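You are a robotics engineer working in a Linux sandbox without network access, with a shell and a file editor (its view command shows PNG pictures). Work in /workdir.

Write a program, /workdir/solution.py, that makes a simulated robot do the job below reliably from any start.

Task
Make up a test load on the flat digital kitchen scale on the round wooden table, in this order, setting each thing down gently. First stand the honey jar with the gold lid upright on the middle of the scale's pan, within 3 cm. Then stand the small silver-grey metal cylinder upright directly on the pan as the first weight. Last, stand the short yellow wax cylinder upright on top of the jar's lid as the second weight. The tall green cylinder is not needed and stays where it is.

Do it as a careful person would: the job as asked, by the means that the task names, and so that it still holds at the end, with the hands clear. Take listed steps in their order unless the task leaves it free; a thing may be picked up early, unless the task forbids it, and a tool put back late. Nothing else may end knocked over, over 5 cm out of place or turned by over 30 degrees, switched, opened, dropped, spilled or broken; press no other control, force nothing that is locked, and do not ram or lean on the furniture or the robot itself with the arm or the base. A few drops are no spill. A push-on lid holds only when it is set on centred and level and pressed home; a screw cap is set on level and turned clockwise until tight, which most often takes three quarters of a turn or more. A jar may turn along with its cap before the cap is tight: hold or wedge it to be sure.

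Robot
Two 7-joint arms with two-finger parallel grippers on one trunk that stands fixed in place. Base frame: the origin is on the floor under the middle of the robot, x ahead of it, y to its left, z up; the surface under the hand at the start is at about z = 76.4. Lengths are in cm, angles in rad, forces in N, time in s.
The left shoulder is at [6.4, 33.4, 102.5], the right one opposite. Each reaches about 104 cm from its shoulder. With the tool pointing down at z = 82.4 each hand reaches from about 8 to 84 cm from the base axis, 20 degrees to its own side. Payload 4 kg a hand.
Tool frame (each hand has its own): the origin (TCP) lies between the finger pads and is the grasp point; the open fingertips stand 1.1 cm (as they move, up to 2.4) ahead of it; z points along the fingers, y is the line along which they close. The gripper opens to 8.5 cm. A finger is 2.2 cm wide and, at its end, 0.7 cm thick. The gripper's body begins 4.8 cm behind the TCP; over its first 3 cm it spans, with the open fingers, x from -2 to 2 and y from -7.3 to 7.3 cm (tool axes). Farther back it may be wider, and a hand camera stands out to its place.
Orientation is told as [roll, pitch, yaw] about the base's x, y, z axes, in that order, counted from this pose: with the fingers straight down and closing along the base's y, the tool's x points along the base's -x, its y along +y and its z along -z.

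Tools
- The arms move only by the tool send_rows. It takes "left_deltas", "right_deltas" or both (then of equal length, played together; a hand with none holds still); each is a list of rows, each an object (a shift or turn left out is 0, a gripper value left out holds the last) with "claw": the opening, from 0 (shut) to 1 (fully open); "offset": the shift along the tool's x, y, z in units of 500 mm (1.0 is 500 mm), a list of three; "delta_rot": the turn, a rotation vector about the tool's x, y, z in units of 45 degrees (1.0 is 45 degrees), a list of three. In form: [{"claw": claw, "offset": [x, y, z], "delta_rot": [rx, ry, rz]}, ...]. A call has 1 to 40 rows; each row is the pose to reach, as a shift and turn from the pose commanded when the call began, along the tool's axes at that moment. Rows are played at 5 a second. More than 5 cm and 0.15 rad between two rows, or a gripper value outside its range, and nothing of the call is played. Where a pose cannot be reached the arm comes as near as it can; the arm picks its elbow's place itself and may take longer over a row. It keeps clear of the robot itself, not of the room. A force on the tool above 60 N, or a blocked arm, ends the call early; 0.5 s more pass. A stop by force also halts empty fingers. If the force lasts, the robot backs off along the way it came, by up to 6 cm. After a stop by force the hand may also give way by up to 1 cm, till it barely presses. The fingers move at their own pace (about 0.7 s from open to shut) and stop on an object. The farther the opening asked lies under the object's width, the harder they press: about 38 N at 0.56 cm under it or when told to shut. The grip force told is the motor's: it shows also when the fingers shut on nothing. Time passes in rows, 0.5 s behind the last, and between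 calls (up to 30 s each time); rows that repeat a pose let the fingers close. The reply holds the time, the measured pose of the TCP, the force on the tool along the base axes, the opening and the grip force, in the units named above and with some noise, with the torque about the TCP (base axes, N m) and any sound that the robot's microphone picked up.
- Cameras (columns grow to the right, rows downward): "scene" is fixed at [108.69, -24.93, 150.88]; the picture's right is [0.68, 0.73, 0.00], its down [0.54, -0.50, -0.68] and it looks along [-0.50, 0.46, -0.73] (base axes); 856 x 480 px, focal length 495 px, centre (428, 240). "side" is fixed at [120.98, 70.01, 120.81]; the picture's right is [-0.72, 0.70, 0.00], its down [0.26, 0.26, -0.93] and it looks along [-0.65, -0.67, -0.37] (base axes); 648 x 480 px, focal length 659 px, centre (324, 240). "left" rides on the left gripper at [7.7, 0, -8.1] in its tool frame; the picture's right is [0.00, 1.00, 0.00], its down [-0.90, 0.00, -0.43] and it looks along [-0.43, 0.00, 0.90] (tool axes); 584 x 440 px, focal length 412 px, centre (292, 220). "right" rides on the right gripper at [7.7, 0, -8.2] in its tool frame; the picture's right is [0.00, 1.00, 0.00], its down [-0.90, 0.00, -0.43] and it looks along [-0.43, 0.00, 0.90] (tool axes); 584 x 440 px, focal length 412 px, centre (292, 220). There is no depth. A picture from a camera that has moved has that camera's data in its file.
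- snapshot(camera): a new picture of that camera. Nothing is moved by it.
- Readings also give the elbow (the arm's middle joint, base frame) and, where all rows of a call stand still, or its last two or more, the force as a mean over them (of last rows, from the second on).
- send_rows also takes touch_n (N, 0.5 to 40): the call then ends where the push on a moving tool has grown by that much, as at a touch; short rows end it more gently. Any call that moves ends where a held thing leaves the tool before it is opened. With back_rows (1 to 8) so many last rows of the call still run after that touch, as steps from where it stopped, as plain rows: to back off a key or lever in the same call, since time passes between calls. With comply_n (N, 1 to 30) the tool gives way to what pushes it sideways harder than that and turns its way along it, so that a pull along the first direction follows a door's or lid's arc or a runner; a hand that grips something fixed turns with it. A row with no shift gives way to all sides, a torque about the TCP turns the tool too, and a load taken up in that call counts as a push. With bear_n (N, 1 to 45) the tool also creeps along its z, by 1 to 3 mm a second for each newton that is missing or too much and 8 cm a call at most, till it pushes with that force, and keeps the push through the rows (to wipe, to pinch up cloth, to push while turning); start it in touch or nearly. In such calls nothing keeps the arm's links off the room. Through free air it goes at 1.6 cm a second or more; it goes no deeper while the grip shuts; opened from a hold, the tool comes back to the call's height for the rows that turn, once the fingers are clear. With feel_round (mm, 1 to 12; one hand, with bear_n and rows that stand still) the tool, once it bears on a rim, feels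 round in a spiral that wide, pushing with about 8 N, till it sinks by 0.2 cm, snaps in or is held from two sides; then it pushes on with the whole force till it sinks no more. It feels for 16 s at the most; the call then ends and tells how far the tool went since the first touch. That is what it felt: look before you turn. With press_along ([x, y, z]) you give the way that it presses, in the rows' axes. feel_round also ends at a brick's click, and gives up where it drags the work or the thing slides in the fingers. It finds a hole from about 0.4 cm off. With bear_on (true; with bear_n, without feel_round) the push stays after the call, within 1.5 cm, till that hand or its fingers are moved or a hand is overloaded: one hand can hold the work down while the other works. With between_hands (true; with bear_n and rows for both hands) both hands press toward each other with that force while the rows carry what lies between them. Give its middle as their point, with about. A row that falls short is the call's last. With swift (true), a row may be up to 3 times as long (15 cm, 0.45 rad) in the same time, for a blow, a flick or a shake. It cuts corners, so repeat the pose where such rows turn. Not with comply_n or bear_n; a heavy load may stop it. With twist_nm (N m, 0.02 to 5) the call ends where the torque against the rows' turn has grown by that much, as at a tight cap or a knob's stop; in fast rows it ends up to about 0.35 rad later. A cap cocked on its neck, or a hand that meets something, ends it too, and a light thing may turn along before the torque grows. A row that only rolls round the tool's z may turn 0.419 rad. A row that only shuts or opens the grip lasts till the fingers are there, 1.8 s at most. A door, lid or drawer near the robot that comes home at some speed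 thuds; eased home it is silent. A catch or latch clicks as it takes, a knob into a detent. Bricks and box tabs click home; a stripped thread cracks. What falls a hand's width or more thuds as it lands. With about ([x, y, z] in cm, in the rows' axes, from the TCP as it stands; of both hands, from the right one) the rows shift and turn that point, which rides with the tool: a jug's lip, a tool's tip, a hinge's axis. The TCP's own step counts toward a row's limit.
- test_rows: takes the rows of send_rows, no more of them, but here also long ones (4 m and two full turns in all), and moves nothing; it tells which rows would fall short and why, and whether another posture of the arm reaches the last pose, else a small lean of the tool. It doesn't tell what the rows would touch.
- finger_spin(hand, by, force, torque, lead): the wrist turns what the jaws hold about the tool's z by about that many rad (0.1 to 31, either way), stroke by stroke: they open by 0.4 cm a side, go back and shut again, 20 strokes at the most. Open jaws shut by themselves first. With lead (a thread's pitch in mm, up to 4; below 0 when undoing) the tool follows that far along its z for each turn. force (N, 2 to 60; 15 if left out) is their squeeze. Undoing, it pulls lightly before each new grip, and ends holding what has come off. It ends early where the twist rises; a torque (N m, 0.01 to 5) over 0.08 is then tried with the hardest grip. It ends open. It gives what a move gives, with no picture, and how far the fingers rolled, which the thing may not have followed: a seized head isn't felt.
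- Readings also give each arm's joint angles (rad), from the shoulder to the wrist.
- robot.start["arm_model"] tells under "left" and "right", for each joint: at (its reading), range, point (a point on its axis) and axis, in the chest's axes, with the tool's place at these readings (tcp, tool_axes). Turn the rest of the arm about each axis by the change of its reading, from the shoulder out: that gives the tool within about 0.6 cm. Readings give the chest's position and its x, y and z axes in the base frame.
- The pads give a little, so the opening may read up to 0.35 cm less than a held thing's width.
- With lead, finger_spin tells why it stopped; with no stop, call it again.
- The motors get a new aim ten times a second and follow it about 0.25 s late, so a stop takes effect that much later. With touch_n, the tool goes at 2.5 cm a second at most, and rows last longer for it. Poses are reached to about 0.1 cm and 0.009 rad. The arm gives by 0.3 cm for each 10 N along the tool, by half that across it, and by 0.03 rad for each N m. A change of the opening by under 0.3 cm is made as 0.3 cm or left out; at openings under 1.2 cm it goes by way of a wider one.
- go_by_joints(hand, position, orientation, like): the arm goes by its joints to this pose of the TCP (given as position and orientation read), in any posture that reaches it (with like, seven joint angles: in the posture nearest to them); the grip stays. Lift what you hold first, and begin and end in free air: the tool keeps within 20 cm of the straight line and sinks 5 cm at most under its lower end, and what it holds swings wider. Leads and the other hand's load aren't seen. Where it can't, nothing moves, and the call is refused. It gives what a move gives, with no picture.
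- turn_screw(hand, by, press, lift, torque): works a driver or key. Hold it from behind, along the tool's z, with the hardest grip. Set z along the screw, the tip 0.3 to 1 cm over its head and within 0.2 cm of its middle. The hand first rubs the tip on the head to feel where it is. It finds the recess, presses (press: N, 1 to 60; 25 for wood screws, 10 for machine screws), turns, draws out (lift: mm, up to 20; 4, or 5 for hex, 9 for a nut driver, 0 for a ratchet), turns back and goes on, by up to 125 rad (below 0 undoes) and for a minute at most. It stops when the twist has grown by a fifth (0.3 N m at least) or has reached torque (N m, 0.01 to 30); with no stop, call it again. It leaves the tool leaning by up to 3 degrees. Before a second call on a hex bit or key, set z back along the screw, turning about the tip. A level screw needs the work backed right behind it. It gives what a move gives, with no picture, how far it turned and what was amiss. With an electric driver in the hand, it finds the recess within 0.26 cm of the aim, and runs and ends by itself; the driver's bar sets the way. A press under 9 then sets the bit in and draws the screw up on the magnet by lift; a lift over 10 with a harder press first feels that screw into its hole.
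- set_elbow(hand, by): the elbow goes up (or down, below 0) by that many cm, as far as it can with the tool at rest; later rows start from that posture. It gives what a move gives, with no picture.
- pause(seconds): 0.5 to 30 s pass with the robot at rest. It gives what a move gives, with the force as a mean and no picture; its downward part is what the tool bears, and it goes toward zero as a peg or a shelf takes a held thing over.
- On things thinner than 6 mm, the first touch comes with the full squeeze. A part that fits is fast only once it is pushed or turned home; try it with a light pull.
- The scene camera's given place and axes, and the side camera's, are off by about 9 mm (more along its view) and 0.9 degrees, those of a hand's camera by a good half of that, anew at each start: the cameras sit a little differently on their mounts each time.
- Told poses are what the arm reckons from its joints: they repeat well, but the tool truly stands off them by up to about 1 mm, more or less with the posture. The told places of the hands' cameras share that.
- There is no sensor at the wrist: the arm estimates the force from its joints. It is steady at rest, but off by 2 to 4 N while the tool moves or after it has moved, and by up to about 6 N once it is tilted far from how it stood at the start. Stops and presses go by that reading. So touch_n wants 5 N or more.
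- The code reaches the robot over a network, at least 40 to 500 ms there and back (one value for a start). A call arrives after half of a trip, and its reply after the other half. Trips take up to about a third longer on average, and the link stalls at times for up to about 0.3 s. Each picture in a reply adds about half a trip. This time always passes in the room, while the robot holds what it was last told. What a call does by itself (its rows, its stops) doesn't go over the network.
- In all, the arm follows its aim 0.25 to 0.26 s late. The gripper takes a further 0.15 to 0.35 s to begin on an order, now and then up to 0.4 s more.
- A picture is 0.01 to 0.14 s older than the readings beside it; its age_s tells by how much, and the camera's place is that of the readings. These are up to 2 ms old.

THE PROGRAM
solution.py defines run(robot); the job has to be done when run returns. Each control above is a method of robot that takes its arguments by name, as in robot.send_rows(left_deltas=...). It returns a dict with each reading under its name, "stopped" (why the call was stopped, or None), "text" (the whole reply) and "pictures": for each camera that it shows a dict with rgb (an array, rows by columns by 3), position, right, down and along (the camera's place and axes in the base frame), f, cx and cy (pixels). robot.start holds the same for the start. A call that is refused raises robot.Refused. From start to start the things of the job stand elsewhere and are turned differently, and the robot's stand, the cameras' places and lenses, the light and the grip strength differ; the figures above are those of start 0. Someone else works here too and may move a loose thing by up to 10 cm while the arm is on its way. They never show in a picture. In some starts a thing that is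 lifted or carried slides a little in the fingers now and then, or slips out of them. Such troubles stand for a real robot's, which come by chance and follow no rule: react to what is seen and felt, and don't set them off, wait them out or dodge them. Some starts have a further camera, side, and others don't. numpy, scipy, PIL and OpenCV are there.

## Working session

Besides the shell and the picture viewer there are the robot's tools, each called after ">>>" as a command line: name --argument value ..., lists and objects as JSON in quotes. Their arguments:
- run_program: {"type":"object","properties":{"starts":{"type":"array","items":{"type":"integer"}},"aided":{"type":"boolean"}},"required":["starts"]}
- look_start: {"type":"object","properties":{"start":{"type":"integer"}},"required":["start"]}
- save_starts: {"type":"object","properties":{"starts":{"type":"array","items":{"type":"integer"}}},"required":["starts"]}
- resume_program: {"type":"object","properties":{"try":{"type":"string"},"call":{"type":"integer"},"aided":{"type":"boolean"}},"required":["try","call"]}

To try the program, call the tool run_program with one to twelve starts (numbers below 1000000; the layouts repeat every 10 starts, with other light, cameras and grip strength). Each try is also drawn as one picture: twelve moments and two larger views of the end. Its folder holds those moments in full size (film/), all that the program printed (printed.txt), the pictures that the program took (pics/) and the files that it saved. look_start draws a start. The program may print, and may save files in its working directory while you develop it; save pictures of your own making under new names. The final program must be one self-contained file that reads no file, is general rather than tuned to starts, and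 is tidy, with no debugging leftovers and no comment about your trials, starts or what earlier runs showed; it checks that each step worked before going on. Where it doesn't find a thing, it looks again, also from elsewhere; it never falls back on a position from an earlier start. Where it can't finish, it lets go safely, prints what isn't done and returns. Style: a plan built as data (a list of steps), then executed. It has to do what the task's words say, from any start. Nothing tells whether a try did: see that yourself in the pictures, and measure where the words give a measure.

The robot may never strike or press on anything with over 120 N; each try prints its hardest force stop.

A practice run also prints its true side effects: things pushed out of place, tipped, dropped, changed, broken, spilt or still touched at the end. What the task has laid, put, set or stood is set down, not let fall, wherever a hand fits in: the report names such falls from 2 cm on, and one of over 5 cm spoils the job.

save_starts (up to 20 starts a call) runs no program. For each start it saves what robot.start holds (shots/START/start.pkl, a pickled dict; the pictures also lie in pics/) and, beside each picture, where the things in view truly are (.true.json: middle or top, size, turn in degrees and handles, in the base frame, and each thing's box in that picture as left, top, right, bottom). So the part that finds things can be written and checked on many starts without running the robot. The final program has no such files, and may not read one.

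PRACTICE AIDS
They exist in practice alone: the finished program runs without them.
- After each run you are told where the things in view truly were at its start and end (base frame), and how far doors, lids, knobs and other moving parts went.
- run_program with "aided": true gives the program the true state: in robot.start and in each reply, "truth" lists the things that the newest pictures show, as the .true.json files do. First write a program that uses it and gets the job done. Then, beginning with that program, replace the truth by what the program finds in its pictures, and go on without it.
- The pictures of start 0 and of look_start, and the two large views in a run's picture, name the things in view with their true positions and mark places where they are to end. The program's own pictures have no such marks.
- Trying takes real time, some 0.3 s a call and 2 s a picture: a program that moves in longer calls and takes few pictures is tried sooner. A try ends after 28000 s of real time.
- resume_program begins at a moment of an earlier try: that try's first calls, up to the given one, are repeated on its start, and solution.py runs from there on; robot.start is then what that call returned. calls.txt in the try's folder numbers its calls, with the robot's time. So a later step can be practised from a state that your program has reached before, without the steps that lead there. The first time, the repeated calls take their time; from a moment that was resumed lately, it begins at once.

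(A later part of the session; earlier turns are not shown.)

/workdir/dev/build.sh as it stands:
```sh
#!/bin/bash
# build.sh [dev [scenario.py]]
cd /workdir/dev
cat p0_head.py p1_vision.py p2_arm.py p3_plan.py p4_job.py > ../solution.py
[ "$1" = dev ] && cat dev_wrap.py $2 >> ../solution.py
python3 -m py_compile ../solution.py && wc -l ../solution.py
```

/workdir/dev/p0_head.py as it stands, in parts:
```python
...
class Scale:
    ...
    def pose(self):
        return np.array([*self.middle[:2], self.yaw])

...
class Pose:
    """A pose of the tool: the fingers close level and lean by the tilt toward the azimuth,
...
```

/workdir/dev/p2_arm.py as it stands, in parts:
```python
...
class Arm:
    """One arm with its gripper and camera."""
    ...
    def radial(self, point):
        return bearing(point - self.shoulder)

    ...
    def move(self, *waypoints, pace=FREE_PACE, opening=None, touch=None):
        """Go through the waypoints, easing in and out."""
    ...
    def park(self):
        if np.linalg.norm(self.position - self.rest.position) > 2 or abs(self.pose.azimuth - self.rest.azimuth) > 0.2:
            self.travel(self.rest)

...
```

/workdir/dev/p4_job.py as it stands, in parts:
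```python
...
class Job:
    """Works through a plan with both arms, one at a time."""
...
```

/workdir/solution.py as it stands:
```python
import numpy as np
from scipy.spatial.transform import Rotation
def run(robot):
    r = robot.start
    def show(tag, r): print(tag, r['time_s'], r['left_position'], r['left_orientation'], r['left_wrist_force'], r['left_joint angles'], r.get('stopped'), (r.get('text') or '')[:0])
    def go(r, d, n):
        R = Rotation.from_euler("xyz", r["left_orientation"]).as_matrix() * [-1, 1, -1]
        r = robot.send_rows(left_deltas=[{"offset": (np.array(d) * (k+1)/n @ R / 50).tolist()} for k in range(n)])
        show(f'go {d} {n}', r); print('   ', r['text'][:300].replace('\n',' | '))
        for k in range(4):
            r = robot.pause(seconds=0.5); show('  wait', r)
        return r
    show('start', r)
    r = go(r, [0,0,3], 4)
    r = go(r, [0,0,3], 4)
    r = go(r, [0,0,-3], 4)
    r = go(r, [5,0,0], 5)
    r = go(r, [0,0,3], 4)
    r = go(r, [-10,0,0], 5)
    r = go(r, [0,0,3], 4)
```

>>> resume_program --try "007_start3" --call 25

```text
start 3: the program ran to its end; ended at 104 s after 35 calls; force stops 0; side effects: none; picture: runs/008_start3/film.png
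truly, at the start (base frame, cm): honey jar middle [94.1, 27.4, 81.2], turned -109.0 degrees; kitchen scale pan top [74.6, 0.0, 78.2], turned -90.0 degrees; solder ingot middle [72.4, -38.9, 78.4], turned 157.0 degrees; cake of wax middle [66.2, -27.5, 78.6], turned 106.0 degrees; lid middle [94.1, 27.4, 85.6], turned -109.0 degrees; kitchen scale tare button middle [64.2, -5.5, 78.3], slid to -0.0 (shut 0.0, open 0.2)
truly, at the end (base frame, cm): honey jar middle [95.1, 27.3, 81.2], turned -108.0 degrees; kitchen scale pan top [74.6, 0.0, 78.2], turned -90.0 degrees; solder ingot middle [72.4, -38.9, 78.4], turned 157.0 degrees; cake of wax middle [66.2, -27.5, 78.6], turned 106.0 degrees; lid middle [95.1, 27.3, 85.6], turned -108.0 degrees; bar of polishing compound middle [90.8, 13.0, 80.4], turned -90.0 degrees; kitchen scale middle [72.8, 0.0, 77.3], turned -90.0 degrees
truly, parts that move: kitchen scale tare button slides from 0 (shut) to 2 (open) mm: -0 at the start, -0 to -0 on the way, -0 at the end
t 86.1 [98.76, 27.22, 88.8] [-0.012, 0.707, 3.054] [0.1, 1.7, -0.9] [0.054, 1.428, -0.365, 0.038, 0.363, 0.97, 0.014] None 
  wait 87.2 [98.76, 27.21, 88.8] [-0.012, 0.707, 3.054] [0.1, 1.7, -0.8] [0.054, 1.428, -0.365, 0.038, 0.363, 0.97, 0.014] None 
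  wait 88.4 [98.76, 27.21, 88.8] [-0.012, 0.707, 3.054] [0.1, 1.7, -1.0] [0.054, 1.428, -0.363, 0.038, 0.363, 0.97, 0.014] None 
  wait 89.6 [98.76, 27.22, 88.8] [-0.012, 0.707, 3.054] [0.1, 1.7, -0.8] [0.054, 1.428, -0.363, 0.038, 0.363, 0.97, 0.014] None 
go [-10, 0, 0] 5 92.3 [88.78, 27.1, 88.81] [-0.012, 0.707, 3.054] [0.3, 1.4, -0.1] [-0.033, 0.988, -0.239, 1.052, 0.426, 0.429, -0.272] None 
    time_s: 92.3 | left_position: [88.78, 27.1, 88.81] | left_orientation: [-0.012, 0.707, 3.054] | left_wrist_force: [0.3, 1.4, -0.1] | left_moment: [-0.26, -0.21, -0.11] | left_grip_width: 0.0 | left_gripper_force: 24.3 | left_joint angles: [-0.033, 0.988, -0.239, 1.052, 0.426, 0.429, -0.272] | left_elbow: [40.97, 34
  wait 93.5 [88.77, 27.11, 88.78] [-0.012, 0.707, 3.054] [0.4, 1.5, 0.1] [-0.033, 0.988, -0.239, 1.052, 0.426, 0.429, -0.272] None 
  wait 94.6 [88.78, 27.11, 88.79] [-0.012, 0.707, 3.054] [0.3, 1.5, 0.0] [-0.033, 0.988, -0.239, 1.052, 0.426, 0.429, -0.272] None 
  wait 95.8 [88.77, 27.11, 88.79] [-0.012, 0.707, 3.054] [0.3, 1.5, 0.1] [-0.033, 0.988, -0.239, 1.052, 0.426, 0.431, -0.272] None 
  wait 96.9 [88.77, 27.11, 88.79] [-0.012, 0.707, 3.054] [0.4, 1.6, 0.1] [-0.033, 0.988, -0.239, 1.052, 0.426, 0.431, -0.272] None 
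go [0, 0, 3] 4 99.1 [88.77, 27.26, 91.72] [-0.012, 0.707, 3.054] [-0.9, 0.0, 0.1] [-0.042, 0.956, -0.264, 1.025, 0.412, 0.492, -0.246] None 
    time_s: 99.1 | left_position: [88.77, 27.26, 91.72] | left_orientation: [-0.012, 0.707, 3.054] | left_wrist_force: [-0.9, 0.0, 0.1] | left_moment: [-0.06, -0.42, -0.14] | left_grip_width: 0.0 | left_gripper_force: 23.7 | left_joint angles: [-0.042, 0.956, -0.264, 1.025, 0.412, 0.492, -0.246] | left_elbow: [40.19, 3
  wait 100.3 [88.78, 27.25, 91.75] [-0.012, 0.707, 3.054] [-0.9, 0.1, 0.0] [-0.042, 0.956, -0.264, 1.023, 0.412, 0.492, -0.246] None 
  wait 101.5 [88.78, 27.25, 91.74] [-0.012, 0.707, 3.054] [-0.9, 0.0, 0.0] [-0.042, 0.956, -0.264, 1.023, 0.412, 0.492, -0.246] None 
  wait 102.6 [88.78, 27.25, 91.74] [-0.012, 0.707, 3.054] [-1.0, 0.0, 0.1] [-0.042, 0.956, -0.264, 1.023, 0.412, 0.492, -0.246] None 
  wait 103.8 [88.78, 27.25, 91.74] [-0.012, 0.707, 3.054] [-1.0, 0.0, 0.1] [-0.042, 0.956, -0.264, 1.023, 0.412, 0.492, -0.246] None
```

```bash
cd /workdir && grep -v "time_s:" runs/008_start3/printed.txt | cut -c1-330; grep -A1 "^go" runs/008_start3/printed.txt | grep -v "^go" | cut -c150-330
```

```text
start 59.9 [93.98, 27.3, 83.11] [-0.01, 0.7, 3.06] [0.4, 0.7, 1.1] [-0.028, 1.206, -0.291, 0.754, 0.442, 0.518, -0.209] None 
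go [0, 0, 3] 4 61.3 [93.79, 27.31, 84.86] [-0.007, 0.683, 3.062] [1.3, 1.5, -4.9] [-0.03, 1.189, -0.307, 0.726, 0.428, 0.581, -0.187] None 
  wait 62.5 [93.96, 27.25, 85.99] [-0.009, 0.697, 3.059] [0.2, 1.7, -5.7] [-0.03, 1.175, -0.305, 0.73, 0.429, 0.579, -0.188] None 
  wait 63.7 [93.97, 27.25, 86.02] [-0.009, 0.697, 3.059] [0.3, 1.7, -5.6] [-0.03, 1.175, -0.307, 0.728, 0.429, 0.579, -0.188] None 
  wait 64.8 [93.97, 27.25, 86.02] [-0.009, 0.697, 3.059] [0.3, 1.6, -5.6] [-0.03, 1.175, -0.307, 0.728, 0.429, 0.579, -0.188] None 
  wait 66.0 [93.97, 27.25, 86.02] [-0.009, 0.697, 3.059] [0.3, 1.8, -5.6] [-0.03, 1.175, -0.307, 0.728, 0.429, 0.579, -0.188] None 
go [0, 0, 3] 4 67.6 [94.04, 27.22, 89.13] [-0.007, 0.698, 3.059] [0.8, 2.3, -4.9] [-0.028, 1.145, -0.319, 0.693, 0.415, 0.642, -0.169] None 
  wait 68.8 [93.98, 27.25, 88.99] [-0.011, 0.702, 3.059] [0.8, 1.1, -1.1] [-0.03, 1.141, -0.314, 0.709, 0.417, 0.628, -0.175] None 
  wait 69.9 [93.96, 27.24, 89.06] [-0.011, 0.702, 3.059] [0.7, 1.0, -1.2] [-0.03, 1.14, -0.314, 0.709, 0.417, 0.628, -0.175] None 
  wait 71.1 [93.96, 27.24, 89.06] [-0.011, 0.702, 3.059] [0.7, 1.0, -1.2] [-0.03, 1.14, -0.314, 0.709, 0.417, 0.628, -0.175] None 
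  wait 72.2 [93.96, 27.24, 89.06] [-0.011, 0.702, 3.059] [0.7, 0.9, -1.2] [-0.03, 1.14, -0.314, 0.709, 0.417, 0.628, -0.175] None 
go [0, 0, -3] 4 73.0 [93.97, 27.23, 88.82] [-0.011, 0.702, 3.059] [0.7, -0.1, -0.9] [-0.028, 1.143, -0.312, 0.71, 0.419, 0.623, -0.176] stopped in row 1 (left hand): the held thing left the tool; the commanded pose is now the measured one 
  wait 74.1 [93.97, 27.23, 88.83] [-0.011, 0.702, 3.059] [0.5, 0.0, -0.8] [-0.03, 1.141, -0.312, 0.712, 0.419, 0.623, -0.176] None 
  wait 75.3 [93.97, 27.23, 88.83] [-0.011, 0.702, 3.059] [0.6, 0.0, -0.9] [-0.03, 1.141, -0.312, 0.712, 0.419, 0.623, -0.176] None 
  wait 76.5 [93.97, 27.23, 88.83] [-0.011, 0.702, 3.059] [0.5, 0.1, -0.9] [-0.03, 1.141, -0.312, 0.712, 0.419, 0.623, -0.176] None 
  wait 77.6 [93.97, 27.23, 88.83] [-0.011, 0.702, 3.059] [0.6, 0.0, -0.9] [-0.03, 1.141, -0.312, 0.712, 0.419, 0.623, -0.176] None 
go [5, 0, 0] 5 79.4 [98.75, 27.31, 88.7] [-0.012, 0.707, 3.054] [0.1, 1.7, -1.4] [0.051, 1.424, -0.365, 0.051, 0.363, 0.965, 0.014] None 
  wait 80.6 [98.76, 27.21, 88.79] [-0.012, 0.707, 3.054] [0.0, 1.7, -0.7] [0.054, 1.428, -0.365, 0.038, 0.363, 0.97, 0.014] None 
  wait 81.7 [98.76, 27.22, 88.8] [-0.012, 0.707, 3.054] [0.1, 1.7, -0.9] [0.054, 1.428, -0.363, 0.038, 0.363, 0.97, 0.014] None 
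  wait 82.9 [98.76, 27.22, 88.8] [-0.012, 0.707, 3.054] [0.1, 1.7, -0.9] [0.054, 1.428, -0.365, 0.038, 0.363, 0.97, 0.014] None 
  wait 84.0 [98.76, 27.21, 88.8] [-0.012, 0.707, 3.054] [0.1, 1.6, -0.9] [0.054, 1.428, -0.365, 0.038, 0.363, 0.97, 0.014] None 
go [0, 0, 3] 4 84.9 [98.76, 27.22, 88.8] [-0.012, 0.707, 3.054] [0.0, 1.7, -0.8] [0.054, 1.428, -0.363, 0.038, 0.363, 0.97, 0.014] None 
  wait 86.1 [98.76, 27.22, 88.8] [-0.012, 0.707, 3.054] [0.1, 1.7, -0.9] [0.054, 1.428, -0.365, 0.038, 0.363, 0.97, 0.014] None 
  wait 87.2 [98.76, 27.21, 88.8] [-0.012, 0.707, 3.054] [0.1, 1.7, -0.8] [0.054, 1.428, -0.365, 0.038, 0.363, 0.97, 0.014] None 
  wait 88.4 [98.76, 27.21, 88.8] [-0.012, 0.707, 3.054] [0.1, 1.7, -1.0] [0.054, 1.428, -0.363, 0.038, 0.363, 0.97, 0.014] None 
  wait 89.6 [98.76, 27.22, 88.8] [-0.012, 0.707, 3.054] [0.1, 1.7, -0.8] [0.054, 1.428, -0.363, 0.038, 0.363, 0.97, 0.014] None 
go [-10, 0, 0] 5 92.3 [88.78, 27.1, 88.81] [-0.012, 0.707, 3.054] [0.3, 1.4, -0.1] [-0.033, 0.988, -0.239, 1.052, 0.426, 0.429, -0.272] None 
  wait 93.5 [88.77, 27.11, 88.78] [-0.012, 0.707, 3.054] [0.4, 1.5, 0.1] [-0.033, 0.988, -0.239, 1.052, 0.426, 0.429, -0.272] None 
  wait 94.6 [88.78, 27.11, 88.79] [-0.012, 0.707, 3.054] [0.3, 1.5, 0.0] [-0.033, 0.988, -0.239, 1.052, 0.426, 0.429, -0.272] None 
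  wait 95.8 [88.77, 27.11, 88.79] [-0.012, 0.707, 3.054] [0.3, 1.5, 0.1] [-0.033, 0.988, -0.239, 1.052, 0.426, 0.431, -0.272] None 
  wait 96.9 [88.77, 27.11, 88.79] [-0.012, 0.707, 3.054] [0.4, 1.6, 0.1] [-0.033, 0.988, -0.239, 1.052, 0.426, 0.431, -0.272] None 
go [0, 0, 3] 4 99.1 [88.77, 27.26, 91.72] [-0.012, 0.707, 3.054] [-0.9, 0.0, 0.1] [-0.042, 0.956, -0.264, 1.025, 0.412, 0.492, -0.246] None 
  wait 100.3 [88.78, 27.25, 91.75] [-0.012, 0.707, 3.054] [-0.9, 0.1, 0.0] [-0.042, 0.956, -0.264, 1.023, 0.412, 0.492, -0.246] None 
  wait 101.5 [88.78, 27.25, 91.74] [-0.012, 0.707, 3.054] [-0.9, 0.0, 0.0] [-0.042, 0.956, -0.264, 1.023, 0.412, 0.492, -0.246] None 
  wait 102.6 [88.78, 27.25, 91.74] [-0.012, 0.707, 3.054] [-1.0, 0.0, 0.1] [-0.042, 0.956, -0.264, 1.023, 0.412, 0.492, -0.246] None 
  wait 103.8 [88.78, 27.25, 91.74] [-0.012, 0.707, 3.054] [-1.0, 0.0, 0.1] [-0.042, 0.956, -0.264, 1.023, 0.412, 0.492, -0.246] None 
: [-0.28, -0.09, -0.1] | left_grip_width: 6.72 | left_gripper_force: 31.8 | left_joint angles: [-0.03, 1.189, -0.307, 0.726, 0.428, 0.581, -0.187] | left_elbow: [44.9, 34.

: [-0.13, -0.09, -0.39] | left_grip_width: 6.72 | left_gripper_force: 32.2 | left_joint angles: [-0.028, 1.145, -0.319, 0.693, 0.415, 0.642, -0.169] | left_elbow: [44.22, 

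t: [-0.01, -0.1, 0.01] | left_grip_width: 0.0 | left_gripper_force: 24.4 | left_joint angles: [-0.028, 1.143, -0.312, 0.71, 0.419, 0.623, -0.176] | left_elbow: [44.2, 34.6

 [-0.21, -0.29, -0.17] | left_grip_width: 0.0 | left_gripper_force: 23.9 | left_joint angles: [0.051, 1.424, -0.365, 0.051, 0.363, 0.965, 0.014] | left_elbow: [47.63, 31.5

 [-0.2, -0.26, -0.11] | left_grip_width: 0.0 | left_gripper_force: 23.8 | left_joint angles: [0.054, 1.428, -0.363, 0.038, 0.363, 0.97, 0.014] | left_elbow: [47.6, 31.28, 

 [-0.26, -0.21, -0.11] | left_grip_width: 0.0 | left_gripper_force: 24.3 | left_joint angles: [-0.033, 0.988, -0.239, 1.052, 0.426, 0.429, -0.272] | left_elbow: [40.97, 34

: [-0.06, -0.42, -0.14] | left_grip_width: 0.0 | left_gripper_force: 23.7 | left_joint angles: [-0.042, 0.956, -0.264, 1.025, 0.412, 0.492, -0.246] | left_elbow: [40.19, 3
```

```bash
cd /workdir && f() { sed -e 's/; the commanded pose.*//' -e 's/ q=\[[^]]*\]//' -e 's/the force on the tool changed by as much as was asked/TOUCH/' $1 | cut -c1-210; }; f runs/007_start9/out.txt | sed -n '/^Step/,$p' | head -120
```

```text
Step: stand the honey jar on the middle of the pan
      plan 0.4s ('left', array([53.57,  5.69, 82.94, -0.53,  0.35]), 0, array([71.75,  0.11, 84.74, -0.47,  0.35]))
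  #18   49.5 travel<park<take                 r n=16 p=[44.88, -48.12, 111.98] F=[1.0, 0.1, 0.1] w=8.53 
  #19   53.5 travel<pick_up                   l n=17 p=[50.78, 7.47, 98.18] F=[0.4, 1.8, 1.4] w=8.53 
  #20   56.5 pick_up                          l n=2 p=[50.62, 7.44, 92.29] F=[0.7, -1.0, 0.6] w=8.53 
  #21 PIC7 look<pick_up left 
      refit honey jar [53.54  5.7  81.25] ax=[0. 0. 1.] q=1.00
  #22   59.5 pick_up                          l n=2 p=[52.22, 6.54, 87.18] F=[-0.2, 0.8, 1.1] w=8.53 
  #23 PIC8 look<pick_up left 
      refit honey jar [53.53  5.71 81.25] ax=[0. 0. 1.] q=1.00
  #24   62.1 pick_up                          l n=2 p=[53.61, 5.67, 83.03] F=[-0.1, -0.3, 0.9] w=8.53 
  #25 PIC9 look<pick_up left 
      refit honey jar [53.48  5.7  81.25] ax=[0. 0. 1.] q=0.93
  #26   64.3 grip<pick_up                     l n=1 p=[53.59, 5.69, 83.02] F=[-0.3, -0.2, 1.0] w=6.95 
  #27   66.5 carry                            l n=7 p=[53.65, 5.75, 87.14] F=[1.9, 3.1, 0.0] w=5.92 stopped in row 7 (left hand): the held thing left the tool
Trouble: the left arm stopped: stopped in row 7 (left hand): the held thing left the tool
  #29   70.2 carry<unload                     l n=2 p=[53.65, 5.77, 87.14] F=[0.7, 0.8, -0.2] w=5.92 
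  #30   71.2 carry<unload                     l n=2 p=[53.63, 5.69, 87.16] F=[2.0, 0.4, 2.2] w=5.92 
  #31   72.7 sink<set_down<unload             l n=37 p=[53.67, 5.73, 87.15] F=[1.3, 0.2, 0.0] w=5.92 stopped in row 4 (left hand): TOUCH
  #32   73.7 set_down<unload                  l n=2 p=[53.58, 5.66, 87.57] F=[-0.2, -1.2, -6.2] w=5.92 
  #33   75.8 sink<set_down<unload             l n=39 p=[53.63, 5.63, 87.14] F=[-0.1, -1.1, -0.3] w=5.92 stopped in row 8 (left hand): TOUCH
  #34   77.2 sink<unload                      l n=40 p=[53.63, 5.59, 87.15] F=[0.7, -1.1, -0.2] w=5.92 stopped in row 4 (left hand): TOUCH
  #35   78.6 grip<unload                      l n=1 p=[53.59, 5.64, 87.13] F=[0.9, -0.4, 0.8] w=8.47 
  #36   80.0 travel<look_at<find              l n=4 p=[53.64, 5.62, 98.52] F=[-0.1, -0.5, -0.6] w=8.47 
  #37   81.5 travel<look_at<find              l n=4 p=[50.58, 7.43, 107.58] F=[1.3, -1.2, -1.7] w=8.47 
  #38 PIC10 look<look_at<find left jar=[53.8, 5.8, 81.2] t0
      search honey jar (array([53.75,  5.85, 81.25]), array([0., 0., 1.]), np.float64(1.0))
Step: stand the honey jar on the middle of the pan
      plan 0.6s ('left', array([53.75,  5.85, 82.94, -0.53,  0.35]), 0, array([71.75,  0.11, 84.74, -0.47,  0.35]))
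  #39   84.5 travel<pick_up                   l n=4 p=[50.78, 7.54, 98.4] F=[1.7, -1.5, 1.8] w=8.47 
  #40   87.5 pick_up                          l n=3 p=[50.81, 7.54, 92.33] F=[0.6, -0.4, 0.2] w=8.47 
  #41 PIC11 look<pick_up left 
      refit honey jar [53.72  5.78 81.25] ax=[0. 0. 1.] q=0.95
  #42   90.6 pick_up                          l n=2 p=[52.32, 6.5, 87.11] F=[2.4, -0.1, 1.4] w=8.47 
  #43 PIC12 look<pick_up left 
      refit honey jar [53.71  5.79 81.25] ax=[0. 0. 1.] q=1.00
  #44   93.2 pick_up                          l n=2 p=[53.8, 5.84, 83.01] F=[0.9, 0.1, 1.9] w=8.47 
  #45 PIC13 look<pick_up left 
      refit honey jar [53.66  5.83 81.25] ax=[0. 0. 1.] q=0.87
  #46   95.4 grip<pick_up                     l n=1 p=[53.79, 5.82, 83.04] F=[0.3, 0.3, 2.5] w=6.95 
  #47   97.5 carry                            l n=7 p=[53.78, 5.82, 87.06] F=[0.9, -0.3, -6.7] w=6.95 
  #48   98.9 carry                            l n=13 p=[57.12, 4.98, 87.19] F=[0.0, -0.4, -0.3] w=4.92 stopped in row 4 (left hand): the held thing left the tool
Trouble: the left arm stopped: stopped in row 4 (left hand): the held thing left the tool
  #50  103.3 grip<unload                      l n=1 p=[57.14, 4.97, 87.22] F=[0.5, -1.1, 0.7] w=8.47 
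  #51  104.7 travel<look_at<find              l n=4 p=[57.12, 5.01, 98.37] F=[0.3, -2.1, 0.0] w=8.47 
  #52  106.2 travel<look_at<find              l n=4 p=[54.17, 6.67, 107.68] F=[0.1, -0.1, -0.9] w=8.47 
  #53 PIC14 look<look_at<find left jar=[54.2, 5.6, 81.2] t0
      search honey jar (array([54.1 ,  5.72, 81.25]), array([0., 0., 1.]), np.float64(1.0))
Step: stand the honey jar on the middle of the pan
      plan 0.4s ('left', array([54.1 ,  5.72, 82.94, -0.52,  0.35]), 0, array([71.75,  0.11, 84.74, -0.47,  0.35]))
  #54  109.1 travel<pick_up                   l n=4 p=[51.12, 7.36, 98.41] F=[-0.3, 0.2, 1.0] w=8.47 
  #55  112.2 pick_up                          l n=3 p=[51.17, 7.45, 92.28] F=[0.7, -0.2, 2.4] w=8.47 
  #56 PIC15 look<pick_up left 
      refit honey jar [54.08  5.6  81.25] ax=[0. 0. 1.] q=0.93
  #57  115.2 pick_up                          l n=2 p=[52.7, 6.35, 87.19] F=[0.5, 0.3, 1.2] w=8.47 
  #58 PIC16 look<pick_up left 
      refit honey jar [54.07  5.66 81.25] ax=[0. 0. 1.] q=1.00
  #59  118.0 pick_up                          l n=2 p=[54.06, 5.68, 82.93] F=[0.8, -1.3, 1.0] w=8.47 
  #60 PIC17 look<pick_up left 
      refit honey jar [54.05  5.66 81.25] ax=[0. 0. 1.] q=0.93
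  #61  120.1 grip<pick_up                     l n=1 p=[54.08, 5.69, 82.97] F=[0.8, -1.3, 1.0] w=6.95 
  #62  122.2 carry                            l n=7 p=[54.1, 5.7, 87.17] F=[1.3, -0.1, -6.2] w=6.95 
  #63  125.0 carry                            l n=12 p=[66.49, 2.55, 87.67] F=[1.2, -0.1, 0.9] w=0.55 stopped in row 10 (left hand): the held thing left the tool
Trouble: the left arm stopped: stopped in row 10 (left hand): the held thing left the tool
  #65  129.4 grip<unload                      l n=1 p=[66.45, 2.55, 87.64] F=[1.6, -1.6, -0.3] w=8.53 
  #66  130.8 travel<look_at<find              l n=4 p=[66.42, 2.58, 98.49] F=[0.9, 0.0, -0.3] w=8.53 
  #67  132.2 travel<look_at<find              l n=4 p=[63.37, 4.09, 107.64] F=[1.2, -1.4, -1.4] w=8.53 
  #68 PIC18 look<look_at<find left jar=[62.6, 4.6, 83.0] t0
      search honey jar (array([62.55,  4.66, 83.05]), array([0., 0., 1.]), np.float64(1.0))
Step: stand the honey jar on the middle of the pan
      plan 0.4s ('left', array([62.55,  4.66, 84.74, -0.47,  0.35]), 0, array([71.75,  0.11, 84.74, -0.47,  0.35]))
  #69  134.9 travel<pick_up                   l n=4 p=[59.5, 6.21, 98.31] F=[-0.8, -0.8, 0.3] w=8.53 
  #70  137.2 pick_up                          l n=2 p=[59.54, 6.18, 94.16] F=[0.9, 1.0, 0.9] w=8.53 
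  #71 PIC19 look<pick_up left 
      refit honey jar [62.68  4.54 83.05] ax=[0. 0. 1.] q=1.00
  #72  140.4 pick_up                          l n=2 p=[61.18, 5.3, 89.0] F=[0.8, -0.6, 0.0] w=8.53 
  #73 PIC20 look<pick_up left 
      refit honey jar [62.53  4.65 83.05] ax=[0. 0. 1.] q=1.00
  #74  143.2 pick_up                          l n=2 p=[62.58, 4.65, 84.72] F=[-0.5, -0.2, 0.4] w=8.53 
  #75 PIC21 look<pick_up left 
      refit honey jar [62.45  4.71 83.05] ax=[0. 0. 1.] q=0.85
  #76  145.2 grip<pick_up                     l n=1 p=[62.56, 4.65, 84.77] F=[-0.5, 0.3, 0.3] w=6.75 
  #77  146.7 carry                            l n=4 p=[62.63, 4.59, 87.17] F=[1.1, 0.8, -5.5] w=6.75 
  #78  148.5 carry                            l n=6 p=[67.27, 2.4, 88.64] F=[1.2, 1.1, -5.9] w=6.75 
  #79 PIC22 look<look_past_load left jar=[67.3, 2.4, 86.9] t0
  #80  150.3                                  l n=4 p=[71.68, 0.11, 88.75] F=[0.8, -0.4, -4.7] w=6.75 
  #81 PIC23 look<look_past_load left jar=[71.7, 0.1, 87.0] t1
  #82  157.2 sink<set_down                    l n=35 p=[71.73, 0.1, 84.8] F=[-0.9, 1.3, -0.7] w=6.75 stopped in row 31 (left hand): TOUCH
  #83  158.6 grip<set_down                    l n=1 p=[71.74, 0.09, 84.82] F=[0.7, 0.7, 0.3] w=8.53 
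  #84  160.9 set_down                         l n=8 p=[69.29, 1.36, 92.33] F=[1.3, -1.9, -0.5] w=8.53 
  #85  162.1 travel<look_at<inspect           l n=3 p=[69.28, 1.36, 98.41] F=[1.0, -1.3, -0.8] w=8.53 
  #86  163.5 travel<look_at<inspect           l n=4 p=[66.0, 3.12, 104.76] F=[1.1, -0.1, -2.0] w=8.53 
  #87 PIC24 look<look_at<inspect left jar=[71.8, 0.1, 83.0] t0
      refit wax cylinder [ 56.9  -16.57  78.65] ax=[0. 0. 1.] q=1.00
      refit green cylinder [88.12 13.03 80.4 ] ax=[0. 0. 1.] q=1.00
      refit honey jar [7.173e+01 7.000e-02 8.305e+01] ax=[0. 0. 1.] q=0.93
      rescale (array([71.9 ,  0.09, 78.2 ]), np.float64(1.0))
Step: stand the metal cylinder on the pan
      plan 1.6s ('right', array([ 42.81, -12.85,  79.77,   0.51,   0.17]), 0, array([67.4 , -4.41, 81.57,  0.72,  0.17]))
  #88  169.8 travel<park<take                 l n=20 p=[45.05, 48.06, 111.89] F=[2.5, -1.9, -1.3] w=8.53 
  #89  173.6 travel<pick_up                   r n=16 p=[41.32, -13.63, 98.41] F=[0.8, -0.2, 0.1] w=4.4 
  #90  177.7 pick_up                          r n=3 p=[41.22, -13.74, 89.56] F=[1.0, 0.4, 0.4] w=4.4 
  #91 PIC25 look<pick_up right 
      refit metal cylinder [ 42.84 -12.78  78.4 ] ax=[0. 0. 1.] q=1.00
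  #92  180.8 pick_up                          r n=2 p=[42.24, -13.15, 84.23] F=[1.1, -0.8, -0.3] w=4.4 
  #93 PIC26 look<pick_up right metal=[45.4, -8.2, 78.4] t0
      refit metal cylinder [ 43.28 -11.83  78.4 ] ax=[0. 0. 1.] q=0.07
Trouble: the metal cylinder is not where it was
  #94  182.7 travel<look_at<find              r n=5 p=[42.25, -13.21, 98.48] F=[0.9, 0.1, -0.1] w=4.4 
  #95  184.3 travel<look_at<find              r n=5 p=[39.85, -14.43, 107.71] F=[1.4, 0.0, 0.2] w=8.53 
  #96 PIC27 look<look_at<find right 
      search metal cylinder (array([45.29, -8.35, 78.4 ]), array([0., 0., 1.]), np.float64(0.79))
  #97  186.6 travel<look_at<find              r n=4 p=[42.38, -10.16, 98.33] F=[1.0, -1.8, 0.1] w=8.53 
  #98 PIC28 look<look_at<find right 
      search metal cylinder (array([45.37, -8.28, 78.4 ]), array([0., 0., 1.]), np.float64(1.0))
Step: stand the metal cylinder on the pan
      plan 1.0s ('right', array([45.37, -8.28, 79.77,  0.57,  0.17]), 0, array([67.4 , -4.41, 81.57,  0.72,  0.17]))
  #99  190.3 travel<pick_up                   r n=3 p=[43.9, -9.25, 98.41] F=[1.2, -1.5, -0.2] w=4.45 
  #100  194.5 pick_up                          r n=3 p=[43.82, -9.25, 89.53] F=[0.6, -0.6, 0.1] w=4.45 
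  #101 PIC29 look<pick_up right 
```

```bash
cd /workdir && for d in runs/00[567]_*; do echo -n "$(basename $d): "; grep -E "grip<pick_up|held thing left" $d/out.txt | grep -v ^Trouble | sed -E 's/.*grip<pick_up.* w=([0-9.]+).*/\1/; s/.*held thing left.*/SLIP/' | tr '\n' ' '; echo; done; f() { sed -e 's/; the commanded pose.*//' -e 's/ q=\[[^]]*\]//' -e 's/the force on the tool changed by as much as was asked/TOUCH/' $1 | cut -c1-210; }; f runs/007_start5/out.txt | sed -n '/^Step/,$p' | grep -v "refit\|pick_up  \|search" | head -100
```

```text
005_start1: 
005_start10: 
005_start11: 
005_start12: 
005_start2: 
005_start3: 
005_start4: 
005_start5: 
005_start6: SLIP SLIP 
005_start7: 
005_start8: 
005_start9: 
006_start3: 
006_start6: 6.88 2.36 3.76 
007_start0: 6.96 2.37 
007_start1: 6.91 2.35 3.81 
007_start12: 6.92 SLIP 6.76 2.39 SLIP 2.39 3.77 
007_start2: 6.92 2.39 3.76 
007_start3: 6.72 
007_start4: 6.8 2.36 3.8 
007_start5: 6.73 6.81 2.41 3.77 3.77 
007_start7: 6.92 2.37 3.81 
007_start8: 6.96 2.36 3.76 
007_start9: 6.95 SLIP 6.95 SLIP 6.95 SLIP 6.75 2.4 3.8 
Step: stand the honey jar on the middle of the pan
      plan 0.3s ('left', array([57.74, 22.14, 82.94, -0.64,  0.35]), 0, array([ 6.249e+01, -7.000e-02,  8.474e+01, -5.400e-01,  3.500e-01]))
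  #14   41.4 travel<park<take                 r n=12 p=[45.03, -48.12, 111.9] F=[-0.1, -1.3, -1.7] w=8.51 
  #17 PIC5 look<pick_up left 
  #19 PIC6 look<pick_up left 
  #21 PIC7 look<pick_up left 
  #23   58.2 carry                            l n=4 p=[57.6, 22.33, 85.49] F=[-0.7, -0.8, -7.3] w=6.73 
  #24   63.2 carry                            l n=19 p=[58.17, 2.5, 88.72] F=[0.1, -1.6, -6.1] w=5.92 
  #25 PIC8 look<look_past_load left jar=[58.0, 2.6, 83.5] t0
  #26   65.1                                  l n=4 p=[62.51, -0.07, 88.73] F=[-2.4, -0.1, -5.5] w=5.92 
  #27 PIC9 look<look_past_load left jar=[62.4, 0.0, 83.5] t0
  #28   67.5 sink<set_down                    l n=35 p=[62.53, -0.07, 88.25] F=[-1.2, -1.5, -2.2] w=5.92 stopped in row 7 (left hand): TOUCH
  #29   68.6 set_down                         l n=2 p=[62.55, -0.05, 88.83] F=[-1.2, -0.7, -6.5] w=5.92 
  #30   70.8 sink<set_down                    l n=36 p=[62.52, -0.05, 88.23] F=[-0.5, -0.7, -1.6] w=5.92 stopped in row 7 (left hand): TOUCH
Trouble: something is under the honey jar
  #32   74.6 carry<unload                     l n=2 p=[62.65, -0.14, 88.24] F=[-3.7, 1.1, 10.1] w=5.92 
  #33   76.3 sink<unload                      l n=40 p=[62.58, -0.11, 88.27] F=[-3.1, 0.0, -3.8] w=5.92 stopped in row 5 (left hand): TOUCH
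  #34   77.6 grip<unload                      l n=1 p=[62.49, -0.04, 88.23] F=[-1.0, 0.5, -1.1] w=8.47 
  #35   79.1 travel<look_at<find              l n=4 p=[62.43, 0.0, 98.39] F=[0.2, -0.2, -2.5] w=8.47 
  #36   80.6 travel<look_at<find              l n=4 p=[59.54, 1.75, 107.72] F=[-1.3, -1.7, -1.0] w=8.47 
  #37 PIC10 look<look_at<find left jar=[62.4, 0.0, 83.0] t0
  #38   83.4 travel<look_at<find              l n=4 p=[57.36, 2.91, 99.64] F=[-1.9, -1.0, -0.5] w=8.47 
  #39 PIC11 look<look_at<find left 
Step: stand the honey jar on the middle of the pan
      plan 0.5s ('right', array([62.53, -0.  , 84.74,  0.53,  0.35]), 0, array([ 6.249e+01, -7.000e-02,  8.474e+01,  5.300e-01,  3.500e-01]))
  #40   89.3 travel<park<take                 l n=19 p=[44.83, 47.98, 112.05] F=[0.1, -1.2, -1.0] w=8.47 
  #43 PIC12 look<pick_up right 
  #45 PIC13 look<pick_up right 
  #47 PIC14 look<pick_up right 
  #49  106.0 carry                            r n=4 p=[62.49, -0.16, 87.11] F=[-0.3, -0.4, -5.3] w=6.81 
  #50  107.9 carry                            r n=6 p=[58.16, -2.56, 88.69] F=[0.8, -1.2, -4.8] w=6.81 
  #51 PIC15 look<look_past_load right jar=[58.1, -2.4, 86.9] t1
  #52  109.9                                  r n=4 p=[62.43, -0.11, 88.73] F=[0.8, -1.3, -4.4] w=6.81 
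  #53 PIC16 look<look_past_load right jar=[62.4, 0.0, 86.9] t0
  #54  116.9 sink<set_down                    r n=35 p=[62.55, -0.09, 84.85] F=[0.8, -1.6, -1.7] w=6.81 stopped in row 30 (right hand): TOUCH
  #55  118.2 grip<set_down                    r n=1 p=[62.56, -0.08, 84.87] F=[1.1, -1.1, -0.4] w=8.51 
  #56  120.5 set_down                         r n=8 p=[60.17, -1.49, 92.33] F=[0.2, -0.6, -1.4] w=8.51 
  #57  121.8 travel<look_at<inspect           r n=3 p=[60.18, -1.45, 98.45] F=[-0.3, -0.8, -1.0] w=8.51 
  #58  123.3 travel<look_at<inspect           r n=4 p=[56.83, -3.4, 104.77] F=[0.2, -1.3, -0.2] w=8.51 
  #59 PIC17 look<look_at<inspect right jar=[62.5, 0.0, 83.0] t0
      rescale (array([62.53,  0.11, 78.2 ]), np.float64(1.0))
Step: stand the metal cylinder on the pan
      plan 0.9s ('right', array([ 64.39, -25.32,  79.84,   0.77,   0.35]), 0, array([58.04, -4.39, 81.64,  0.79,  0.35]))
  #62 PIC18 look<pick_up right 
  #64 PIC19 look<pick_up right 
  #66 PIC20 look<pick_up right 
  #68  142.0 carry                            r n=7 p=[64.29, -25.53, 83.96] F=[0.3, -0.9, -2.2] w=2.41 
  #69  147.7 carry                            r n=25 p=[54.54, -7.98, 85.58] F=[0.6, -1.6, -2.3] w=2.41 
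  #70 PIC21 look<look_past_load right metal=[54.4, -8.0, 84.0] t0
  #71  149.5                                  r n=4 p=[58.04, -4.34, 85.53] F=[-0.1, -1.0, -0.7] w=2.41 
  #72 PIC22 look<look_past_load right metal=[57.8, -4.4, 84.0] t1
  #73  156.5 sink<set_down                    r n=34 p=[58.05, -4.33, 81.75] F=[-0.2, -0.8, 0.5] w=2.41 stopped in row 30 (right hand): TOUCH
  #74  157.8 grip<set_down                    r n=1 p=[58.05, -4.33, 81.75] F=[0.0, -0.7, 0.0] w=4.4 
  #75  160.1 set_down                         r n=8 p=[56.08, -6.31, 89.28] F=[1.4, -0.8, -1.8] w=4.4 
  #76  161.6 travel<look_at<inspect           r n=4 p=[56.13, -6.32, 98.38] F=[0.6, -1.3, -0.1] w=4.4 
  #77  163.2 travel<look_at<inspect           r n=5 p=[56.84, -3.13, 104.77] F=[-0.1, -1.1, -0.1] w=8.51 
  #78 PIC23 look<look_at<inspect right metal=[57.9, -4.3, 80.2] t0
      rescale (array([62.52,  0.12, 78.2 ]), np.float64(1.0))
Step: stand the wax cylinder on the jar's lid
      plan 0.3s ('right', array([ 67.  , -19.48,  79.73,   0.22,   0.35]), 0, array([6.278e+01, 7.000e-02, 9.123e+01, 5.300e-01, 3.500e-01]))
  #81 PIC24 look<pick_up right 
  #83 PIC25 look<pick_up right 
  #85 PIC26 look<pick_up right 
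  #87  180.5 carry                            r n=5 p=[66.92, -19.67, 82.79] F=[-0.7, -0.7, -0.4] w=3.74 
  #88  187.2 carry                            r n=30 p=[58.41, -2.51, 95.18] F=[0.3, -2.0, -0.8] w=3.74 
  #89 PIC27 look<look_past_load right wax=[58.2, -2.5, 91.4] t3
      rescale (array([6.238e+01, 2.000e-02, 7.820e+01]), np.float64(1.0))
  #90  189.1                                  r n=4 p=[62.66, 0.07, 95.23] F=[0.3, -1.0, -1.3] w=3.74 
  #91 PIC28 look<look_past_load right wax=[62.5, 0.2, 91.5] t3
  #92  192.4 sink<set_down                    r n=35 p=[62.71, 0.11, 94.2] F=[0.1, -0.6, -0.2] w=3.74 stopped in row 11 (right hand): TOUCH
  #93  193.5 set_down                         r n=2 p=[62.72, 0.03, 94.73] F=[0.4, -1.2, -2.0] w=3.74 
  #94  195.9 sink<set_down                    r n=32 p=[62.78, 0.09, 94.2] F=[0.7, -0.9, -0.4] w=3.74 stopped in row 9 (right hand): TOUCH
Trouble: something is under the wax cylinder
  #96  199.8 carry<unload                     r n=2 p=[62.79, 0.08, 94.2] F=[0.2, -1.0, 1.9] w=3.74 
  #97  206.7 carry<unload                     r n=31 p=[66.79, -19.64, 83.54] F=[-0.2, 0.5, -1.1] w=3.74 
  #98  209.5 sink<set_down<unload             r n=34 p=[66.8, -19.62, 82.68] F=[-0.7, -0.9, 0.2] w=3.74 stopped in row 10 (right hand): TOUCH
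  #99  210.5 set_down<unload                  r n=2 p=[66.82, -19.67, 83.31] F=[-0.2, -1.1, -1.2] w=3.74 
  #100  212.9 sink<set_down<unload             r n=32 p=[66.87, -19.62, 82.68] F=[-0.4, -0.8, -0.2] w=3.74 stopped in row 8 (right hand): TOUCH
  #101  214.5 sink<unload                      r n=40 p=[66.86, -19.62, 82.68] F=[-0.7, -0.6, -0.3] w=3.74 stopped in row 5 (right hand): TOUCH
  #102  215.8 grip<unload                      r n=1 p=[66.78, -19.66, 82.7] F=[-0.2, -0.5, -1.3] w=5.85 
  #103  217.7 travel<look_at<find              r n=6 p=[66.75, -19.58, 98.46] F=[0.0, -1.3, -0.9] w=5.85 
  #104  219.2 travel<look_at<find              r n=4 p=[63.44, -20.42, 107.6] F=[0.4, -1.7, -0.8] w=8.51 
  #105 PIC29 look<look_at<find right wax=[66.6, -19.5, 78.6] t0
Step: stand the wax cylinder on the jar's lid
      plan 0.4s ('right', array([ 66.92, -19.47,  79.73,   0.22,   0.35]), 0, array([6.269e+01, 1.000e-02, 9.123e+01, 5.300e-01, 3.500e-01]))
  #108 PIC30 look<pick_up right 
  #110 PIC31 look<pick_up right 
  #112 PIC32 look<pick_up right 
  #114  236.0 carry                            r n=5 p=[66.83, -19.65, 82.73] F=[0.7, -1.6, -1.5] w=3.77 
  #115  242.7 carry                            r n=30 p=[58.34, -2.46, 95.18] F=[0.1, -1.1, -1.9] w=3.77 
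  #116 PIC33 look<look_past_load right wax=[58.2, -2.5, 94.1] t0
      rescale (array([6.241e+01, 3.000e-02, 7.820e+01]), np.float64(1.0))
  #117  244.5                                  r n=4 p=[62.71, 0.08, 95.21] F=[-0.4, -0.7, -2.4] w=3.77 
  #118 PIC34 look<look_past_load right wax=[62.5, 0.1, 94.2] t0
  #119  251.4 sink<set_down                    r n=35 p=[62.73, 0.06, 91.47] F=[0.2, -0.6, 0.8] w=3.77 stopped in row 29 (right hand): TOUCH
  #120  252.8 grip<set_down                    r n=1 p=[62.73, 0.06, 91.47] F=[0.5, -0.6, 0.3] w=5.85 
  #121  255.2 set_down                         r n=8 p=[60.41, -1.26, 98.99] F=[0.1, -1.2, -0.8] w=5.85 
  #122  256.8 travel<look_at<inspect           r n=4 p=[56.75, -3.32, 104.76] F=[0.0, -0.8, 0.0] w=8.51 
  #123 PIC35 look<look_at<inspect right wax=[62.5, 0.1, 90.4] t0
      rescale (array([62.54,  0.11, 78.2 ]), np.float64(1.0))
```

```bash
cd /workdir && cat > dev/s_wrist.py <<'EOF'

def scenario(robot):
    job = Job(robot); arm = job.arms[1]
    def P(x, y, z, turn, tilt):
        p = np.array([x, y, z], float); return Pose(p, arm.radial(p) + turn, np.radians(tilt))
    def go(*a):
        p = P(*a)
        try: arm.move(p, pace=Arm.LOADED_PACE * 1.5)
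        except Trouble as t: print('T', t)
        print('      want', a, 'err', (arm.pose.numbers - p.numbers).round(2), 'elbow', arm.readings['right_elbow'])
    job.arms[0].park(); arm.park()
    for turn, tilt in ((0, 60), (0.3, 60), (-0.5, 68), (0.8, 68)):
        print('== turn', turn, 'tilt', tilt)
        go(80, -10, 100, 0, 20)
        go(90, -4, 98, 0, tilt)
        go(99, -1, 92, 0, tilt)
        go(90, -4, 92, 0, tilt)
        go(66, 0, 96, turn, tilt)
        go(60, -5, 99, turn, tilt)
        go(60, 0, 106, 0, 30)
EOF
dev/build.sh dev s_wrist.py
```

```text
1310 ../solution.py
```

>>> run_program --starts '[1]' --aided true

```text
start 1: the program ran to its end; ended at 102 s after 30 calls; force stops 0; side effects: none; picture: runs/009_start1/film.png
truly, at the start (base frame, cm): honey jar middle [60.0, 22.2, 81.2], turned 101.0 degrees; kitchen scale pan top [48.8, -5.0, 78.2], turned -90.0 degrees; solder ingot middle [50.1, -17.9, 78.4], turned 177.0 degrees; cake of wax middle [65.5, -9.3, 78.6], turned 94.0 degrees; lid middle [60.0, 22.2, 85.6], turned 101.0 degrees; kitchen scale tare button middle [38.4, -10.5, 78.3], slid to -0.0 (shut 0.0, open 0.2); kitchen scale middle [47.0, -5.0, 77.3], turned -90.0 degrees; bar of polishing compound middle [65.0, 8.0, 80.4], turned -90.0 degrees
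truly, at the end (base frame, cm): honey jar middle [60.0, 22.2, 81.2], turned 101.0 degrees; kitchen scale pan top [48.8, -5.0, 78.2], turned -90.0 degrees; solder ingot middle [50.1, -17.9, 78.4], turned 177.0 degrees; cake of wax middle [65.5, -9.3, 78.6], turned 94.0 degrees; lid middle [60.0, 22.2, 85.6], turned 101.0 degrees; bar of polishing compound middle [65.0, 8.0, 80.4], turned -90.0 degrees; kitchen scale middle [47.0, -5.0, 77.3], turned -90.0 degrees; kitchen scale tare button middle [38.4, -10.5, 78.3], slid to -0.0 (shut 0.0, open 0.2)
truly, parts that move: kitchen scale tare button slides from 0 (shut) to 2 (open) mm: -0 at the start, -0 to -0 on the way, -0 at the end
```

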